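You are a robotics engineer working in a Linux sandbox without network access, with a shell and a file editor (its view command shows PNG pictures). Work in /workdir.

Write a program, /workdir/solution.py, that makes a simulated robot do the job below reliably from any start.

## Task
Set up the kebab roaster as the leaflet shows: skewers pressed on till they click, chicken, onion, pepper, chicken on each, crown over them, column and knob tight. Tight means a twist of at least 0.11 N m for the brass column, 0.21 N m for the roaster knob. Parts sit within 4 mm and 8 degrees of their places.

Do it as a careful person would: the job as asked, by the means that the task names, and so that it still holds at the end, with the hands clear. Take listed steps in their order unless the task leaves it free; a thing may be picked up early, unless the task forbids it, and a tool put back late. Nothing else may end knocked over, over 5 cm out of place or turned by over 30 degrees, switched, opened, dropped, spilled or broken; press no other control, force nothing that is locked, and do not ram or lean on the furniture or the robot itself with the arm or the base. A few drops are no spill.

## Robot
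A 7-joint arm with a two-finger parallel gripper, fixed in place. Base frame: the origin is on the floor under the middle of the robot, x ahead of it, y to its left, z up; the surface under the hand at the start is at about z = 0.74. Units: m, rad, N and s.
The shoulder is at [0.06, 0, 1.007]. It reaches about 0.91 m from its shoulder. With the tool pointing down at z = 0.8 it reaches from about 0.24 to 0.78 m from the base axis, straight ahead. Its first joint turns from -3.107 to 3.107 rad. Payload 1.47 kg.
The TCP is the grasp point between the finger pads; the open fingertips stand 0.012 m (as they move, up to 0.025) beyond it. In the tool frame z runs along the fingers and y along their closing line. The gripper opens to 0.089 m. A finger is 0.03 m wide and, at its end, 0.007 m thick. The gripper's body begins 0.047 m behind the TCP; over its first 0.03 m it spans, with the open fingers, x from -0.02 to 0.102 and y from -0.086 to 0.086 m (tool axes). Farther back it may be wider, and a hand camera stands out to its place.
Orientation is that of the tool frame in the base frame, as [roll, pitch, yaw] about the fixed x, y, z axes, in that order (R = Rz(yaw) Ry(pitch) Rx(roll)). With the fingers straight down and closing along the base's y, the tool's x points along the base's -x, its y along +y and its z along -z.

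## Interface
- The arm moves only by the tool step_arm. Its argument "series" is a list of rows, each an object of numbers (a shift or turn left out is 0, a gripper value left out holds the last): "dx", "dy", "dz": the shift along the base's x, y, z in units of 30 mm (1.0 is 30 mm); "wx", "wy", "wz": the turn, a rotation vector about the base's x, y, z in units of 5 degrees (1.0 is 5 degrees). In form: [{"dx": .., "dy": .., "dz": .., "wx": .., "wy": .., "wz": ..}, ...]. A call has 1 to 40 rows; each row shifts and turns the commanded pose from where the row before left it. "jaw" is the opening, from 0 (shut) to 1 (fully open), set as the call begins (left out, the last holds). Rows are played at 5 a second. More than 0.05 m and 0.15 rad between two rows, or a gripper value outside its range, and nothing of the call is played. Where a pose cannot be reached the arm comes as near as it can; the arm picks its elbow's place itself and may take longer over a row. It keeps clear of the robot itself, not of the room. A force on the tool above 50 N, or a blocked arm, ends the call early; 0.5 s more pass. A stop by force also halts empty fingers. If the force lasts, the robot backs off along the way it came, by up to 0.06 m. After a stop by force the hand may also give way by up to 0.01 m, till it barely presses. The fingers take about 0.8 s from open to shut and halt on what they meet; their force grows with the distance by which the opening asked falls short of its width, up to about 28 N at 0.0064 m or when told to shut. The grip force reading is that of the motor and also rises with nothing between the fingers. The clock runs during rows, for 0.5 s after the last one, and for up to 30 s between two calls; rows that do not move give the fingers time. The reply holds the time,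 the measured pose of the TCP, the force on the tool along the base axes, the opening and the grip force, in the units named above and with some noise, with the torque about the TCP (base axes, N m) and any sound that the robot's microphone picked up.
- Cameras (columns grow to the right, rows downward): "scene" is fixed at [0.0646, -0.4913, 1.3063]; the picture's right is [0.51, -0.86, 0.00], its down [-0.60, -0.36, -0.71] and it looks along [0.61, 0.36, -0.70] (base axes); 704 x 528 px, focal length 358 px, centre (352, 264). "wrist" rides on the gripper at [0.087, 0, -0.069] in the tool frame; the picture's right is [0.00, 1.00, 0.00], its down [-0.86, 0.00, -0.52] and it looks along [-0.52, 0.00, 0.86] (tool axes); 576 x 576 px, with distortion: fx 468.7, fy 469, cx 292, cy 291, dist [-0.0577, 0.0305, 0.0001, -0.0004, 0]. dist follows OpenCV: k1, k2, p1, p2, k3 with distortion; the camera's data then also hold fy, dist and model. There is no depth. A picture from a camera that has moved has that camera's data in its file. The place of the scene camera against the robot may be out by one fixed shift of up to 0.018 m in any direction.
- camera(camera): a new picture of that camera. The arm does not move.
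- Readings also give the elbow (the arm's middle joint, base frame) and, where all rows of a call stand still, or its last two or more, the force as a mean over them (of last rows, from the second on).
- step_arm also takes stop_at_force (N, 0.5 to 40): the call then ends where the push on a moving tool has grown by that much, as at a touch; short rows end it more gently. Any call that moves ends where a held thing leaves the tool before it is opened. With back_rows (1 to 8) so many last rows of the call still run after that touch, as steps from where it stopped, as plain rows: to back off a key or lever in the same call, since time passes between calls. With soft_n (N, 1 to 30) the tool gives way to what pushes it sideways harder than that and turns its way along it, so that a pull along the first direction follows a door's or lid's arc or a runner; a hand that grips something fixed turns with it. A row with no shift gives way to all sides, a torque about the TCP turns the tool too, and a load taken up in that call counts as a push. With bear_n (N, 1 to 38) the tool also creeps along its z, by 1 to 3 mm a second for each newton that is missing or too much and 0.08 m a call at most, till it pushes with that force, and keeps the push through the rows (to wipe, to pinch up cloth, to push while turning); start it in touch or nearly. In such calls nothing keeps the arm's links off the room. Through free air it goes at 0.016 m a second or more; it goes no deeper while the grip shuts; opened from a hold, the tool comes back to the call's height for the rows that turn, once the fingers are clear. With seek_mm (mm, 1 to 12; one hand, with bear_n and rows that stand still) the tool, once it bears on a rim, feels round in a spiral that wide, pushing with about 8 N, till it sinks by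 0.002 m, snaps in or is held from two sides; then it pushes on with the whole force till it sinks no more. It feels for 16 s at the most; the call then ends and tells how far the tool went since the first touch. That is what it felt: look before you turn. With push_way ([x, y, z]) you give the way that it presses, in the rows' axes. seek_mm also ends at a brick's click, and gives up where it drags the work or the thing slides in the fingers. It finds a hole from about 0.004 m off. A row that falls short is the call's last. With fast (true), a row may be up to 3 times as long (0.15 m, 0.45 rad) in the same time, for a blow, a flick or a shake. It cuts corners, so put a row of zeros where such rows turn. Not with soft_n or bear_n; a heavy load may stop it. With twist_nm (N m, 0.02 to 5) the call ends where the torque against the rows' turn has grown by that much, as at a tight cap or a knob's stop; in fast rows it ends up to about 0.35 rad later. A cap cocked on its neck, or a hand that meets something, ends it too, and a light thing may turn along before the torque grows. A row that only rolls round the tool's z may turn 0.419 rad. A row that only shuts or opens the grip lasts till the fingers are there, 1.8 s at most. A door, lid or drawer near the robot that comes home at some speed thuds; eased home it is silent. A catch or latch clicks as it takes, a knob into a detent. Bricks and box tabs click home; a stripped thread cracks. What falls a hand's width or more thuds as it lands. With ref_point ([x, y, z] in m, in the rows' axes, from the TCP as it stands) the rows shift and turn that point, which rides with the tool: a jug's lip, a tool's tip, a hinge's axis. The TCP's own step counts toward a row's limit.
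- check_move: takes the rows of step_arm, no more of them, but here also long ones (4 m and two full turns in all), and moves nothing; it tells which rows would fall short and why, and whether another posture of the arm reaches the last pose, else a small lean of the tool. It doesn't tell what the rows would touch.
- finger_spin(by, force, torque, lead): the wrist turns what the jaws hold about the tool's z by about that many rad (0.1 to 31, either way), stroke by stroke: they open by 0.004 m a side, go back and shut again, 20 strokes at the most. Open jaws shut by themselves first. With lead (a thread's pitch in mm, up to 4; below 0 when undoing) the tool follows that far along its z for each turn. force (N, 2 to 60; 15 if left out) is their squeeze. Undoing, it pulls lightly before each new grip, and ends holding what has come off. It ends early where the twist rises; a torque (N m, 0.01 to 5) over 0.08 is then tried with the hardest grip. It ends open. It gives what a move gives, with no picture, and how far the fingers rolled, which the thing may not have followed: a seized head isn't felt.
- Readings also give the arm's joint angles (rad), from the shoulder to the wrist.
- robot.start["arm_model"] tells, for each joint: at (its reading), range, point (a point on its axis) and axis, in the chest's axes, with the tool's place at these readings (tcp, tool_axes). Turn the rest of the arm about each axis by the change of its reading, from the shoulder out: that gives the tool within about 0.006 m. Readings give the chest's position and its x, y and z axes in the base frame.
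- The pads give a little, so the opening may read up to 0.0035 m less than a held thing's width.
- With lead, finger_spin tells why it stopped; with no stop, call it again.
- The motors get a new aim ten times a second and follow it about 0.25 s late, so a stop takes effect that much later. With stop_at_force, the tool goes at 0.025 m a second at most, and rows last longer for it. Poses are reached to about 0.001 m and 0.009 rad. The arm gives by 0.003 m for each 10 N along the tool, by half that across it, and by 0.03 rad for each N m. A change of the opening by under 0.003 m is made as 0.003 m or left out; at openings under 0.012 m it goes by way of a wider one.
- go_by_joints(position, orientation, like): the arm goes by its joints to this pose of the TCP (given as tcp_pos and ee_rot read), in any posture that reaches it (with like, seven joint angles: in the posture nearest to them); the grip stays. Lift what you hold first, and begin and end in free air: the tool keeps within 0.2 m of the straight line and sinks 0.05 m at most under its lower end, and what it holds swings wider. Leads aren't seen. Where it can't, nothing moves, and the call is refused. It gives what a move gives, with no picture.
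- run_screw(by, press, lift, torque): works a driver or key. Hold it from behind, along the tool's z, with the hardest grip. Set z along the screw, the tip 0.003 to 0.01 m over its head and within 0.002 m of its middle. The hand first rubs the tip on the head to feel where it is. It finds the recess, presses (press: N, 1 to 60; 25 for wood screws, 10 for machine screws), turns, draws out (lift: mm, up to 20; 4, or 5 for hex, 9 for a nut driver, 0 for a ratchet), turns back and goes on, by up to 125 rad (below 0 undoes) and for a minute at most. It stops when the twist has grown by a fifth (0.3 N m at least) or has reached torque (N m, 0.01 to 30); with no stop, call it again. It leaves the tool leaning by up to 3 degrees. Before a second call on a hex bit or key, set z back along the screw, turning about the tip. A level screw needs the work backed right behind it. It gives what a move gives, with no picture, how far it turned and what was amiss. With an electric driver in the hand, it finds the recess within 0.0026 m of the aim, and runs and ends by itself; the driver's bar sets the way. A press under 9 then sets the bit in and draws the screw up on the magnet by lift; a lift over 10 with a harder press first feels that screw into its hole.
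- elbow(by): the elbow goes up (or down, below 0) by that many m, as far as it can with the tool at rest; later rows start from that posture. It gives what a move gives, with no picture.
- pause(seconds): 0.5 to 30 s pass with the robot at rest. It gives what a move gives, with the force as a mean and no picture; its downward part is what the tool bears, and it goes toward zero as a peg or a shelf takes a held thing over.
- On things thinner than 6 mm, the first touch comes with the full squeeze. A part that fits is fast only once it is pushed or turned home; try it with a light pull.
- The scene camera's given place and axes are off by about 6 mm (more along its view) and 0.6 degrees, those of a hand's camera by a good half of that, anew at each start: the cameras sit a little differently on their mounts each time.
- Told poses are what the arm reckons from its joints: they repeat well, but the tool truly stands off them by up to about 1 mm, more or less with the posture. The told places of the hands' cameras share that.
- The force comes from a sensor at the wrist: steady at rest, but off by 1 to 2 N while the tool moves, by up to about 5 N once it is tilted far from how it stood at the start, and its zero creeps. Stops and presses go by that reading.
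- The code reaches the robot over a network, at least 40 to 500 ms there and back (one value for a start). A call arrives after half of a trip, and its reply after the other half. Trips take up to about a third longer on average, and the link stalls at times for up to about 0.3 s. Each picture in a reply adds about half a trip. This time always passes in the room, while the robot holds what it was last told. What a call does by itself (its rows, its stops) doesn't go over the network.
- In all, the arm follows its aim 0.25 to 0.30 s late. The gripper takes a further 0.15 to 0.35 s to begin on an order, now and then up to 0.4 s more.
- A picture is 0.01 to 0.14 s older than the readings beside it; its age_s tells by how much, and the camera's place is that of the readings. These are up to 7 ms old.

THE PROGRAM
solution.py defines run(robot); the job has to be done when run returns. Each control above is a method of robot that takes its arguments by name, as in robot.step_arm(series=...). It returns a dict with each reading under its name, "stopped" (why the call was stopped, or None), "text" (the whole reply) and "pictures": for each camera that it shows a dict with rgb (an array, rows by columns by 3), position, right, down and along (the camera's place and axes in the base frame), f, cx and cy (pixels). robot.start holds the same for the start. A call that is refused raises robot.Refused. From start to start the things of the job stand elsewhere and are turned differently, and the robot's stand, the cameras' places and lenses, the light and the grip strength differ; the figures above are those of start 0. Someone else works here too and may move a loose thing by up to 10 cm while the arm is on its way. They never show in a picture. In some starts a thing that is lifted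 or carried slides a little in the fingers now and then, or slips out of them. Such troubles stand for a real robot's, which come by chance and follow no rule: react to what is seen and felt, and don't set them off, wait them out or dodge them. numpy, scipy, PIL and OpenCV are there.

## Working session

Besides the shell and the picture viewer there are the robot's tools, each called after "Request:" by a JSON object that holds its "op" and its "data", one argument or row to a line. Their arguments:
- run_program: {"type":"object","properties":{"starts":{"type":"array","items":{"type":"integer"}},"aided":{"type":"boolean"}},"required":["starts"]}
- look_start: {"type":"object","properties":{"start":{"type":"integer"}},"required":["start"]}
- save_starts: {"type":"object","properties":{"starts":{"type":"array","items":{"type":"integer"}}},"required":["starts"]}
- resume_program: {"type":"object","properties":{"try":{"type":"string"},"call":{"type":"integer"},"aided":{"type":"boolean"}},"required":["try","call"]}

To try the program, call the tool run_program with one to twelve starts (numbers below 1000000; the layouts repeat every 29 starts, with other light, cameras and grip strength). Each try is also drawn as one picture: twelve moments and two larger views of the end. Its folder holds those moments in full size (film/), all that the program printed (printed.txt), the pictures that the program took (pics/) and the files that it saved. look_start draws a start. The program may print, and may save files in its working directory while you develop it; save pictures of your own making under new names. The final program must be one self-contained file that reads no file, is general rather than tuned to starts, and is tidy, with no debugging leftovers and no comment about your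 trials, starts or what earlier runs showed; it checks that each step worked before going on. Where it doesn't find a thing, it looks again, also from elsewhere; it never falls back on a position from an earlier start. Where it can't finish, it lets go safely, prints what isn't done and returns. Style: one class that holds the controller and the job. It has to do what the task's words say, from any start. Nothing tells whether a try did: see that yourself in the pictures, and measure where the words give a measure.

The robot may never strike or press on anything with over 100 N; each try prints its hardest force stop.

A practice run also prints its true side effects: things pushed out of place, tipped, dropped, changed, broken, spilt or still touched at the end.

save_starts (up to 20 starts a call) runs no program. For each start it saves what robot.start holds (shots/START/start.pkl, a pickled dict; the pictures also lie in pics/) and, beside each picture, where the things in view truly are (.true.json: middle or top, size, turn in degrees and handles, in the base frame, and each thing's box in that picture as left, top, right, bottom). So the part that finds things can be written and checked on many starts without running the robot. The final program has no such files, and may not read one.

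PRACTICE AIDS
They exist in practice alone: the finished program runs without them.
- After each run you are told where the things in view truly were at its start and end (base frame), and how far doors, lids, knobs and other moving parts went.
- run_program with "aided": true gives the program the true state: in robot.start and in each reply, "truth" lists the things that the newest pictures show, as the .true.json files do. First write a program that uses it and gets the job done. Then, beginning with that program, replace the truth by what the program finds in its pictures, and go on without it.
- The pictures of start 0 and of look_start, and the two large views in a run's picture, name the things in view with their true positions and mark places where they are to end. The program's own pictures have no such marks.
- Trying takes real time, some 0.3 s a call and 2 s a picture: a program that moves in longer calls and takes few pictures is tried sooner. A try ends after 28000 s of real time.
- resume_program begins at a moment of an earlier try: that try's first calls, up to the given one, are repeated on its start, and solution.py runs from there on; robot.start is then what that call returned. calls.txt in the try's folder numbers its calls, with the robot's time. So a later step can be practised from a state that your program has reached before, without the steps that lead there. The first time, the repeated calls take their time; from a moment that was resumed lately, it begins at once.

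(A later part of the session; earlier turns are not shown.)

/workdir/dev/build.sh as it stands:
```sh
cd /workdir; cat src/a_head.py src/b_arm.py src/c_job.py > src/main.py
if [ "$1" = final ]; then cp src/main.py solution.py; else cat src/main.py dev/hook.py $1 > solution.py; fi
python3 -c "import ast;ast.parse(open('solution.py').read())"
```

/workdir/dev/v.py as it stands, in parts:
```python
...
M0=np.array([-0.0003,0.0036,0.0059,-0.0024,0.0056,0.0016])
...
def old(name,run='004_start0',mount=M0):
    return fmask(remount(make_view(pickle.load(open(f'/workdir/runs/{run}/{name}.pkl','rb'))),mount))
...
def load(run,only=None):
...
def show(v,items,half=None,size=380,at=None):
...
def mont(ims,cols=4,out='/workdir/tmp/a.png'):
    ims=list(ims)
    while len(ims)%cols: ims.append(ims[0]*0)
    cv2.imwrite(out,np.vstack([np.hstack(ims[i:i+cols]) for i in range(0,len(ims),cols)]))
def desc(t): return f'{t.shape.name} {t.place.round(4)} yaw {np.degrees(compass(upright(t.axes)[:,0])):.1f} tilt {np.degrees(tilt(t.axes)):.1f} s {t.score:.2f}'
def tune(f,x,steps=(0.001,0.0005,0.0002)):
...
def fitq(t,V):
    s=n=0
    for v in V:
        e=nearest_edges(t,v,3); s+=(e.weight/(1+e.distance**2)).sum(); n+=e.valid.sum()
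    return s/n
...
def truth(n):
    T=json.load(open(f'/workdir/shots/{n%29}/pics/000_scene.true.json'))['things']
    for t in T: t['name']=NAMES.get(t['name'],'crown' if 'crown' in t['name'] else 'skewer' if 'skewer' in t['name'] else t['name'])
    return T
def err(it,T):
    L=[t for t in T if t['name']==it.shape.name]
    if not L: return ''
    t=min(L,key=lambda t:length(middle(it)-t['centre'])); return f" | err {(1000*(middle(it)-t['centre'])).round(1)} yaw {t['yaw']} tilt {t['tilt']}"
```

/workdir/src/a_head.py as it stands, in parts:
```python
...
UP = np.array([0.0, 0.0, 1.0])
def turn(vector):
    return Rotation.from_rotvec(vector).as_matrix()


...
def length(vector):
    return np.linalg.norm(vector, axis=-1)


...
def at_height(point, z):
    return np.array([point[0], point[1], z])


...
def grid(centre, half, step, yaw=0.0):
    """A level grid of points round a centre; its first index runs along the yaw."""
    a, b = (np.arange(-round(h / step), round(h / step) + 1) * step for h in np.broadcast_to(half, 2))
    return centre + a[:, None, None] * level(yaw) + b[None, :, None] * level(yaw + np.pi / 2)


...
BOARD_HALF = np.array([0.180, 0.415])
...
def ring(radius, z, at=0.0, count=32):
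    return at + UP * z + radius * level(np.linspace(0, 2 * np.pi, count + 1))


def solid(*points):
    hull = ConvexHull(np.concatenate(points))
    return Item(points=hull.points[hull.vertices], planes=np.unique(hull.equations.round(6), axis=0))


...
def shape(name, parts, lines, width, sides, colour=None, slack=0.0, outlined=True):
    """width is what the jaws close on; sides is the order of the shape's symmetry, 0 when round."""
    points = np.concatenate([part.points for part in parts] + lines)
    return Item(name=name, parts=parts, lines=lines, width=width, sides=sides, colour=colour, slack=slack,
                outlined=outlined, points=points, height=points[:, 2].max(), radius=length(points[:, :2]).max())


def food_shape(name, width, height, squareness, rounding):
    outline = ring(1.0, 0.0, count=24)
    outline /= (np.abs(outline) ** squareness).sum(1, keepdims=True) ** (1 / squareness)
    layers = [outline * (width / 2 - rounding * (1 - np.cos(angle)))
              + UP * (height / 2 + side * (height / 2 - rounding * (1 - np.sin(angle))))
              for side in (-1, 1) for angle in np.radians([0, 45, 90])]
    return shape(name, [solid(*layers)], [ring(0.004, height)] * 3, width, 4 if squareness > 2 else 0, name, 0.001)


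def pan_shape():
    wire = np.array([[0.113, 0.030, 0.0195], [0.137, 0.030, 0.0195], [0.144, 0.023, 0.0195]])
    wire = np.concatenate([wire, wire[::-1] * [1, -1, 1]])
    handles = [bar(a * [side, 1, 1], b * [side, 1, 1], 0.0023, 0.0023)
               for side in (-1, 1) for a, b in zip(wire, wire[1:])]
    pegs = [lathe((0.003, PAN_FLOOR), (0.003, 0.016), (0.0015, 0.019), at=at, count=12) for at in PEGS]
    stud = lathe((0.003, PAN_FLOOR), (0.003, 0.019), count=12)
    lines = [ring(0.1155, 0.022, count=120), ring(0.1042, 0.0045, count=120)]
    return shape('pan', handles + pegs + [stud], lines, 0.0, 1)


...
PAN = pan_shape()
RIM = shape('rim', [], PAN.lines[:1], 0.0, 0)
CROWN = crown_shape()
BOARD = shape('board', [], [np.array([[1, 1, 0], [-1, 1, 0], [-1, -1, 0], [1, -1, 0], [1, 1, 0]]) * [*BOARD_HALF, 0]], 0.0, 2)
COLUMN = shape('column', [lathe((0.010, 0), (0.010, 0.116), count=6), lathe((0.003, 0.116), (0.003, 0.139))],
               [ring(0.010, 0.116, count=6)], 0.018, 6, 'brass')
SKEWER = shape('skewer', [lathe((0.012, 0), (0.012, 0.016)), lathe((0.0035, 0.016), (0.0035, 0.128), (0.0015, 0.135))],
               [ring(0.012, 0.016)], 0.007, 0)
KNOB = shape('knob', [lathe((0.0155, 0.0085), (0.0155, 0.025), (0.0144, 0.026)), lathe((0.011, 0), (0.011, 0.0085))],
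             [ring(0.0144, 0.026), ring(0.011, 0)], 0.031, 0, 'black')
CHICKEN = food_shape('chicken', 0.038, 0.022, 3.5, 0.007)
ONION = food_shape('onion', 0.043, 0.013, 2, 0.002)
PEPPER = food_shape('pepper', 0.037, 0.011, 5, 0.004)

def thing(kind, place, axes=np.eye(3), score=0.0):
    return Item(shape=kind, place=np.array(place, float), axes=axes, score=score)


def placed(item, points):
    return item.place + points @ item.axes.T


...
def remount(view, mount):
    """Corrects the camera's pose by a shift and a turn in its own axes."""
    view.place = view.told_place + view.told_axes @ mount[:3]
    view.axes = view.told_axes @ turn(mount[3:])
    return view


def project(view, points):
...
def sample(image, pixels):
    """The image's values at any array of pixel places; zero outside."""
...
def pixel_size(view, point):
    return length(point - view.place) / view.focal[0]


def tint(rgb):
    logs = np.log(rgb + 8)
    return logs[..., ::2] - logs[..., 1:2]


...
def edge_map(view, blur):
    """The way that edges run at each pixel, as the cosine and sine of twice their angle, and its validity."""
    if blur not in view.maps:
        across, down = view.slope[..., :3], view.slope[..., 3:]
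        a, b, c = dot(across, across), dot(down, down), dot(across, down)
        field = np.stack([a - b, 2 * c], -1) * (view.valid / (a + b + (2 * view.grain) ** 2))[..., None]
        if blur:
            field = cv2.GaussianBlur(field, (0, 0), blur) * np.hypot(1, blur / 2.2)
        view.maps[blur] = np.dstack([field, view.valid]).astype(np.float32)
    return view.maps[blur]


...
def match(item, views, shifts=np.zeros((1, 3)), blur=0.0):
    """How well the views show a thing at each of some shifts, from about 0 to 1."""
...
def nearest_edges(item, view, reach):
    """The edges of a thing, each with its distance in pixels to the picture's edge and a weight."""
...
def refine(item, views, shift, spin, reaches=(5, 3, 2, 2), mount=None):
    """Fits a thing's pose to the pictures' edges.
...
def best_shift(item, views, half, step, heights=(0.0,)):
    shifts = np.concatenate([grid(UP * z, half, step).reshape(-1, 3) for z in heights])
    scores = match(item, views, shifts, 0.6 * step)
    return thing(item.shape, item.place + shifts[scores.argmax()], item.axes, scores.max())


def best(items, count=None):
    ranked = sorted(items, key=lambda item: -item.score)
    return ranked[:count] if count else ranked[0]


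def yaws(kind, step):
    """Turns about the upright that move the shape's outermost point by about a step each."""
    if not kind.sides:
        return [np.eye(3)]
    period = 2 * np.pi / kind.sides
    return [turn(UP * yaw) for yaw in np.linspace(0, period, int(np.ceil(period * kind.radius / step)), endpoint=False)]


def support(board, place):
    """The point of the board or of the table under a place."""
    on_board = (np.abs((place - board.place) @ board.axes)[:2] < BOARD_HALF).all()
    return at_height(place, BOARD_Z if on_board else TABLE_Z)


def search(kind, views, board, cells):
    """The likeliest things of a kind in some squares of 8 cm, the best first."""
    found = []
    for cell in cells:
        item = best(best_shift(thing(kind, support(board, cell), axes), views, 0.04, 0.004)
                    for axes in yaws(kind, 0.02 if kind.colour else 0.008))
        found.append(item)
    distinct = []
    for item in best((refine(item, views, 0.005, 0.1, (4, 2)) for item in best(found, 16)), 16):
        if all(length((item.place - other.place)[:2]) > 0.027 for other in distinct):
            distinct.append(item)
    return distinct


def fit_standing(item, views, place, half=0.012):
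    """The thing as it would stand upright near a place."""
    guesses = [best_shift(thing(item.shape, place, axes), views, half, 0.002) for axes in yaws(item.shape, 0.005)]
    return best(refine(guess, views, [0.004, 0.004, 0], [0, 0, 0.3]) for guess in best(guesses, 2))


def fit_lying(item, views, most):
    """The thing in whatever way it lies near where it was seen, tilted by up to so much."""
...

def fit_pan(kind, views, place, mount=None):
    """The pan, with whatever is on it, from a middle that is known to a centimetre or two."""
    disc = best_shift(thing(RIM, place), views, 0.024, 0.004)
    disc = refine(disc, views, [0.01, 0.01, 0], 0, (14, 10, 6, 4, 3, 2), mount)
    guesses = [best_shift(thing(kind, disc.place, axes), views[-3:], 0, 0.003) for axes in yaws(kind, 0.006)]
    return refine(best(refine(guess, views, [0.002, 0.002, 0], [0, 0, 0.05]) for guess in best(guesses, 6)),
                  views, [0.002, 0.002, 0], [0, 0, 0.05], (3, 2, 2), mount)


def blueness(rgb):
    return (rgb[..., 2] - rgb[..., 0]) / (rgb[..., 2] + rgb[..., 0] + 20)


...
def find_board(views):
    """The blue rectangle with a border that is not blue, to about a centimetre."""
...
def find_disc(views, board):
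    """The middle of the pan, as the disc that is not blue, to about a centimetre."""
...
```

View /workdir/tmp/a.png

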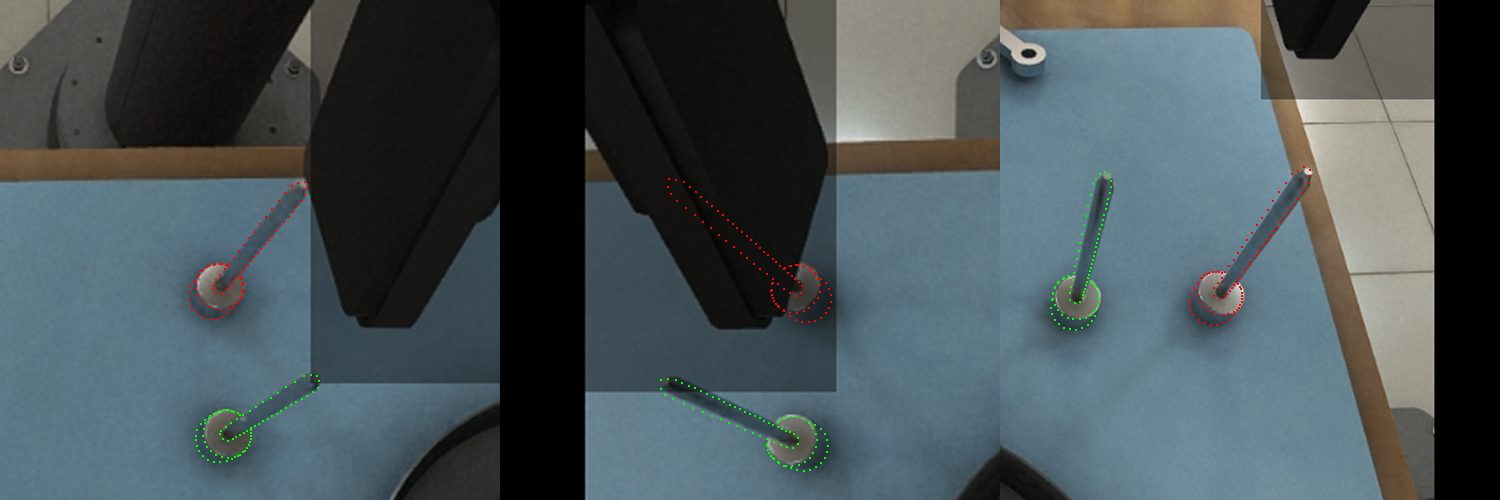

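```bash
cd /workdir && python3 - <<'E'
s=open('src/a_head.py').read()
a=s.index('def fit_pan('); b=s.index('def blueness(')
s=s[:a]+'''def fit_pan(kind, views, place, half):
    """The pan with whatever is on it, turned any way, within so far of a place."""
    cells = grid(place, half - 0.021, 0.05).reshape(-1, 3)
    bowl = best(best_shift(thing(BOWL, cell), views, 0.026, 0.004) for cell in cells)
    bowl = refine(bowl, views, [0.01, 0.01, 0], 0, (7, 4, 2))
    guesses = [best_shift(thing(kind, bowl.place, axes), views[-3:], 0, 0.003) for axes in yaws(kind, 0.006)]
    return best(refine(guess, views, [0.002, 0.002, 0], [0, 0, 0.05]) for guess in best(guesses, 8))


def fit_mount(views, place):
    """How the camera sits off its told pose, from pictures of the empty pan; and the pan."""
    mount, bowl = np.zeros(6), thing(BOWL, place)
    for step in (0.005, 0.0025, 0.0012):
        bowl = best_shift(bowl, views, 6 * step, step)
        shifts = step * np.mgrid[-4:5, -4:5, -4:5].reshape(3, -1).T
        mount[:3] += shifts[sum(match(bowl, [view], -shifts @ view.axes.T, 0.6 * step) for view in views).argmax()]
        for view in views:
            remount(view, mount)
    pan = fit_pan(PAN, views, bowl.place, 0.025)
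    return mount, refine(pan, views, [0.002, 0.002, 0], [0, 0, 0.05], (5, 4, 3, 3, 2, 2, 2, 2), mount)


'''+s[b:]
s=s.replace("RIM = shape('rim', [], PAN.lines[:1], 0.0, 0)","BOWL = shape('bowl', [], PAN.lines, 0.0, 0)")
s=s.replace('''def search(kind, views, board, cells):
    """The likeliest things of a kind in some squares of 8 cm, the best first."""
    found = []
    for cell in cells:
        item = best(best_shift(thing(kind, support(board, cell), axes), views, 0.04, 0.004)
                    for axes in yaws(kind, 0.02 if kind.colour else 0.008))
        found.append(item)
    distinct = []
''','''def search(kind, views, board, near, reach):
    """The likeliest things of a kind on and round the board, within reach of a place; the best first."""
    cells = grid(near, reach, 0.08).reshape(-1, 3)
    cells = cells[(np.abs((cells - board.place) @ board.axes)[:, :2] < BOARD_HALF + 0.13).all(1)]
    found = [best(best_shift(thing(kind, support(board, cell), axes), views, 0.04, 0.004)
                  for axes in yaws(kind, 0.02 if kind.colour else 0.008)) for cell in cells]
    distinct = []
''')
open('src/a_head.py','w').write(s)
E
sh dev/build.sh
cat > dev/t.py <<'E'
from v import *
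V=[old(f'pan{i}',mount=np.zeros(6)) for i in range(7)]
t=time.time(); m,p=fit_mount(V,np.array([.48,-.07,.754])); print(desc(p),m-M0,time.time()-t)
for n in (29,37):
    V=load(f'007_start{n}'); T=truth(n); b=find_board(V[:3]); t=time.time()
    m,p=fit_mount(V[:8],find_disc(V[:3],b)); print(desc(p),err(p,T),m,time.time()-t)
    print([(1000*(refine(p,[v],[.002,.002,0],[0,0,.05]).place-p.place))[:2].round(1).tolist() for v in V[3:8]])
    b2=refine(b,V[:3],[.02,.02,0],[0,0,.05],(14,8,4,2))
    print(tune(lambda x:fitq(thing(shape('',[],[BOARD.lines[0]/[*BOARD_HALF,1]*[x[0],x[1],0]+[x[2],x[3],0]],0,0),b2.place,b2.axes),V[:3]),[.18,.415,0,0],(.002,.001,.0005)))
    for v in V: v.board_tint=np.median(np.concatenate([tint(u.rgb[blueness(u.rgb)>.08]) for u in V[:3]]),0)
    for k,c in ((COLUMN,1),(SKEWER,3),(KNOB,1),(CROWN,1),(CHICKEN,6),(ONION,3),(PEPPER,3)):
        t=time.time(); R=search(k,V[:3]+V[8:] if k in(SKEWER,) else V[:3],b2,b2.place,.6); print(k.name,round(time.time()-t,1),np.round([r.score for r in R[:c+2]],2))
V=[old(f'fo{i}') for i in range(6)]; T=truth(0); out=[]
for t in T:
    k={'chicken':CHICKEN,'onion':ONION,'pepper':PEPPER}.get(t['name'])
    if not k: continue
    it=thing(k,np.array(t['centre'])-UP*k.height/2+[.003,-.002,.002])
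    W=sorted([v for v in V if sample(v.valid,project(v,placed(it,k.points))).min()>0],key=lambda v:length(v.place-it.place))[:2]
    if len(W)<2: continue
    t0=time.time(); a=fit_standing(it,W,at_height(it.place,.754)); t1=time.time(); b=fit_lying(it,W,1.75)
    print(desc(a),err(a,T),round(t1-t0,1)); print('   ',desc(b),err(b,T),round(time.time()-t1,1)); out+=[show(v,[b],.035,250) for v in W]
mont(out,6)
E
python3 dev/t.py
```

```text
pan [ 0.4696 -0.0803  0.754 ] yaw -88.7 tilt 0.0 s 0.68 [ 0.0004  0.0004  0.0002  0.0012 -0.0015  0.0018] 5.415611982345581
pan [ 0.4688 -0.0809  0.754 ] yaw -88.6 tilt 0.0 s 0.62  | err [-1.2 -0.9 -1. ] yaw -89.0 tilt 0 [ 0.0009 -0.0001  0.0032  0.0063  0.0081 -0.0024] 4.574598073959351
[[-0.4, -0.1], [0.3, 0.4], [-0.1, -0.1], [0.1, -0.1], [0.1, 0.2]]
(array([0.1795, 0.415 , 0.    , 0.    ]), np.float64(0.5897560745902339))
column 0.6 [0.6  0.18 0.18]
skewer 0.8 [0.47 0.4  0.34 0.33 0.28]
knob 0.3 [0.66 0.44 0.4 ]
crown 5.9 [0.71 0.25 0.22]
chicken 0.5 [0.69 0.61 0.6  0.59 0.55 0.31 0.3  0.29]
onion 0.3 [0.69 0.65 0.58 0.29 0.28]
pepper 0.6 [0.61 0.6  0.56 0.3  0.28]
pan [0.403  0.4604 0.754 ] yaw 39.2 tilt 0.0 s 0.61  | err [-1.   0.4 -1. ] yaw 39.0 tilt 0 [ 0.0001 -0.0006 -0.0022 -0.0022 -0.0048 -0.0032] 5.101701974868774
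[[0.1, 0.2], [-0.5, 0.0], [0.2, -0.4], [-0.0, 0.1], [-0.2, -0.0]]
(array([0.18 , 0.415, 0.   , 0.   ]), np.float64(0.5384263941349144))
column 0.8 [0.6  0.22 0.19]
skewer 1.0 [0.46 0.45 0.43 0.42 0.28]
knob 0.4 [0.62 0.36 0.35]
crown 7.1 [0.77 0.2  0.19]
chicken 0.6 [0.58 0.52 0.51 0.51 0.47 0.47 0.3  0.29]
onion 0.4 [0.69 0.59 0.59 0.29 0.29]
pepper 0.6 [0.61 0.56 0.55 0.31 0.29]
chicken [0.4066 0.1965 0.754 ] yaw 12.8 tilt 0.0 s 0.62  | err [-0.4  0.5  0. ] yaw 10.0 tilt 0 0.3
    chicken [0.4149 0.1953 0.7749] yaw 50.0 tilt 143.6 s 0.74  | err [1.6 1.1 1. ] yaw 10.0 tilt 0 0.8
pepper [0.58   0.1274 0.754 ] yaw 2.6 tilt 0.0 s 0.57  | err [0.  0.4 0.5] yaw -89.0 tilt 0 0.2
    pepper [0.5807 0.1266 0.754 ] yaw 3.1 tilt 5.7 s 0.59  | err [0.3 0.  0.5] yaw -89.0 tilt 0 0.8
chicken [0.3059 0.143  0.754 ] yaw -0.5 tilt 0.0 s 0.62  | err [-0.1  0.   0. ] yaw 177.0 tilt 0 0.2
    chicken [0.31   0.14   0.7696] yaw 59.9 tilt 129.8 s 0.78  | err [-4.  -0.3 -2.5] yaw 177.0 tilt 0 0.7
onion [0.5216 0.1432 0.754 ] yaw -0.9 tilt 0.0 s 0.64  | err [-0.4  0.2  0.5] yaw 108.0 tilt 0 0.2
    onion [0.5216 0.1425 0.7534] yaw -1.4 tilt 2.0 s 0.66  | err [-0.4 -0.3 -0.1] yaw 108.0 tilt 0 0.4
pepper [0.5783 0.2052 0.754 ] yaw 3.6 tilt 0.0 s 0.63  | err [0.3 0.2 0.5] yaw -89.0 tilt 0 0.0
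    pepper [0.579  0.2053 0.754 ] yaw 3.1 tilt 4.3 s 0.64  | err [0.6 0.3 0.5] yaw -89.0 tilt 0 0.8
chicken [0.457  0.1308 0.754 ] yaw 60.7 tilt 0.0 s 0.58  | err [-0.   0.8  0. ] yaw -115.0 tilt 0 0.1
    chicken [0.4622 0.1405 0.7687] yaw 54.8 tilt 119.2 s 0.73  | err [ 0.7  2.  -1.6] yaw -115.0 tilt 0 0.9
onion [0.4869 0.2652 0.754 ] yaw -1.5 tilt 0.0 s 0.66  | err [-0.1  0.2  0.5] yaw 7.0 tilt 0 0.0
    onion [0.4865 0.2655 0.7539] yaw 0.8 tilt 1.9 s 0.67  | err [-0.3  0.3  0.4] yaw 7.0 tilt 0 0.4
pepper [0.5764 0.2832 0.754 ] yaw 4.0 tilt 0.0 s 0.60  | err [-0.6  0.2  0.5] yaw -89.0 tilt 0 0.0
    pepper [0.5777 0.2833 0.7533] yaw 3.2 tilt 6.3 s 0.63  | err [ 0.1  0.3 -0.2] yaw -89.0 tilt 0 0.9
```

View /workdir/tmp/a.png

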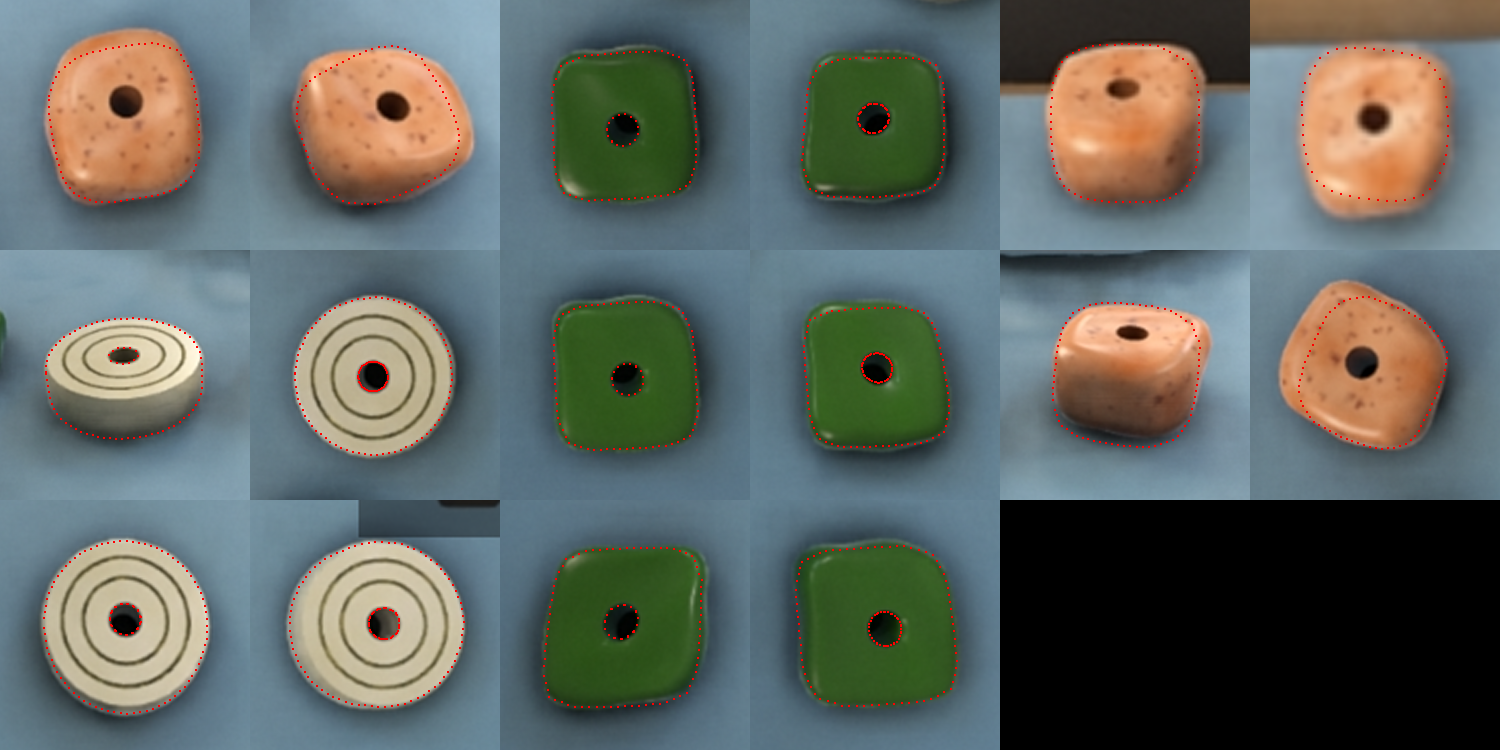

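```bash
cd /workdir && python3 - <<'E'
s=open('src/a_head.py').read()
a=s.index('def food_shape('); b=s.index('def pan_shape(')
s=s[:a]+'''def food_shape(name, size, squareness, rounding, sides):
    outline, half = ring(1.0, 0.0, count=24), np.array(size) / 2
    outline /= (np.abs(outline) ** squareness).sum(1, keepdims=True) ** (1 / squareness)
    layers = [outline * (half - rounding * (1 - np.cos(angle))) + UP * (half + side * (half - rounding * (1 - np.sin(angle))))
              for side in (-1, 1) for angle in np.radians([0, 45, 90])]
    holes = [ring(0.004, 0.0), ring(0.004, size[2])]
    return shape(name, [solid(*layers)], holes * 3, size[1], sides, name, 0.001)


'''+s[b:]
s=s.replace('''CHICKEN = food_shape('chicken', 0.038, 0.022, 3.5, 0.007)
ONION = food_shape('onion', 0.043, 0.013, 2, 0.002)
PEPPER = food_shape('pepper', 0.037, 0.011, 5, 0.004)''','''CHICKEN = food_shape('chicken', (0.043, 0.039, 0.022), 3.5, 0.005, 2)
ONION = food_shape('onion', (0.044, 0.044, 0.013), 2, 0.001, 0)
PEPPER = food_shape('pepper', (0.038, 0.038, 0.011), 5, 0.004, 4)''')
s=s.replace('''        field = np.stack([a - b, 2 * c], -1) * (view.valid / (a + b + (2 * view.grain) ** 2))[..., None]
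        if blur:
            field = cv2.GaussianBlur(field, (0, 0), blur) * np.hypot(1, blur / 2.2)''','''        energy = np.maximum(a + b, 1.3 * cv2.GaussianBlur(a + b, (0, 0), 2.5)) + (1.5 * view.grain) ** 2
        field = np.stack([a - b, 2 * c], -1) * (view.valid / energy)[..., None]
        if blur:
            field = cv2.GaussianBlur(field, (0, 0), blur) * np.hypot(1, blur / 1.8)''')
open('src/a_head.py','w').write(s)
E
sh dev/build.sh
cat > dev/t2.py <<'E'
from v import *
V=[old(f'fo{i}') for i in range(6)]+[old(f'pan{i}') for i in range(7)]; T=truth(0)
for k,x in ((CHICKEN,[.043,.039,.022,.0035,.005,0]),(ONION,[.044,.044,.013,.002,.001,0]),(PEPPER,[.038,.038,.011,.005,.004,0])):
    L=[]
    for t in T:
        if t['name']!=k.name or t['tilt']: continue
        it=thing(k,at_height(t['centre'],.754),turn(UP*np.radians(t['yaw'])))
        W=sorted([v for v in V if sample(v.valid,project(v,placed(it,k.points))).min()>0],key=lambda v:length(v.place-it.place))[:4]
        if W: L.append((refine(it,W,[.001,.001,0],0),W))
    def f(x):
        s=food_shape(k.name,x[:3],x[3]*1000,x[4],2); s.lines=[]; c=0
        for it,W in L:
            for v in W:
                e=nearest_edges(thing(s,it.place,it.axes@turn(UP*x[5]*30)),v,4); d=e.distance*pixel_size(v,it.place)*1000; c+=np.mean(np.minimum(d*d,4))
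        return -c/sum(len(W) for _,W in L)
    print(k.name,tune(f,x,(.0005,)))
E
python3 dev/t2.py; python3 dev/t.py | cut -c1-130 | grep -v "^(\|^\[\|^pan"
```

```text
chicken (array([0.0405, 0.0385, 0.0225, 0.0035, 0.0045, 0.    ]), np.float64(-0.8146166533125989))
onion (array([0.0435, 0.0435, 0.0125, 0.002 , 0.001 , 0.0015]), np.float64(-0.21690844016360014))
pepper (array([0.0365, 0.038 , 0.0115, 0.006 , 0.004 , 0.001 ]), np.float64(-0.5345464815230222))
column 0.7 [0.61 0.18 0.17]
skewer 1.0 [0.48 0.4  0.33 0.32 0.26]
knob 0.4 [0.64 0.43 0.39]
crown 5.8 [0.69 0.21 0.21]
chicken 1.0 [0.69 0.62 0.61 0.58 0.56 0.32 0.29 0.28]
onion 0.4 [0.66 0.63 0.46 0.28 0.27]
pepper 0.6 [0.63 0.62 0.58 0.29 0.26]
column 0.7 [0.61 0.19 0.17]
skewer 0.9 [0.45 0.45 0.42 0.37 0.29]
knob 0.4 [0.62 0.35 0.34]
crown 7.3 [0.75 0.21 0.18]
chicken 1.2 [0.64 0.56 0.55 0.53 0.49 0.48 0.29 0.26]
onion 0.4 [0.67 0.57 0.56 0.28 0.28]
pepper 0.6 [0.63 0.58 0.54 0.28 0.26]
chicken [0.4066 0.1965 0.754 ] yaw 7.8 tilt 0.0 s 0.63  | err [-0.4  0.5  0. ] yaw 10.0 tilt 0 0.3
    chicken [0.4057 0.199  0.7664] yaw 96.6 tilt 108.0 s 0.56  | err [ 9.1  4.3 -2. ] yaw 10.0 tilt 0 1.8
pepper [0.58   0.1274 0.754 ] yaw 0.7 tilt 0.0 s 0.55  | err [0.  0.4 0.5] yaw -89.0 tilt 0 0.2
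    pepper [0.5802 0.1267 0.7539] yaw 0.7 tilt 3.7 s 0.56  | err [0.1 0.1 0.4] yaw -89.0 tilt 0 1.1
chicken [0.3054 0.1432 0.754 ] yaw -0.1 tilt 0.0 s 0.65  | err [-0.6  0.2  0. ] yaw 177.0 tilt 0 0.2
    chicken [0.3044 0.1437 0.7534] yaw -0.9 tilt 2.2 s 0.66  | err [-1.3  0.4 -0.6] yaw 177.0 tilt 0 1.5
onion [0.5216 0.1432 0.754 ] yaw 0.7 tilt 0.0 s 0.64  | err [-0.4  0.2  0.5] yaw 108.0 tilt 0 0.2
    onion [0.5215 0.1429 0.7534] yaw 2.8 tilt 0.8 s 0.67  | err [-0.5 -0.1 -0.1] yaw 108.0 tilt 0 0.4
pepper [0.5782 0.2053 0.754 ] yaw 0.9 tilt 0.0 s 0.62  | err [0.2 0.3 0.5] yaw -89.0 tilt 0 0.0
    pepper [0.5787 0.205  0.7539] yaw 2.9 tilt 2.9 s 0.63  | err [0.4 0.1 0.4] yaw -89.0 tilt 0 1.0
chicken [0.4569 0.1308 0.754 ] yaw 64.6 tilt 0.0 s 0.60  | err [-0.1  0.8  0. ] yaw -115.0 tilt 0 0.1
    chicken [0.456  0.1302 0.7535] yaw 64.0 tilt 2.2 s 0.62  | err [-0.6  0.3 -0.6] yaw -115.0 tilt 0 1.6
onion [0.4869 0.2652 0.754 ] yaw -0.1 tilt 0.0 s 0.64  | err [-0.1  0.2  0.5] yaw 7.0 tilt 0 0.0
    onion [0.4867 0.2653 0.7535] yaw 0.2 tilt 0.5 s 0.65  | err [-0.2  0.3 -0. ] yaw 7.0 tilt 0 0.4
pepper [0.5764 0.2832 0.754 ] yaw 2.9 tilt 0.0 s 0.60  | err [-0.6  0.2  0.5] yaw -89.0 tilt 0 0.0
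    pepper [0.5775 0.2832 0.7531] yaw 2.0 tilt 4.7 s 0.63  | err [ 0.   0.3 -0.5] yaw -89.0 tilt 0 1.0
```

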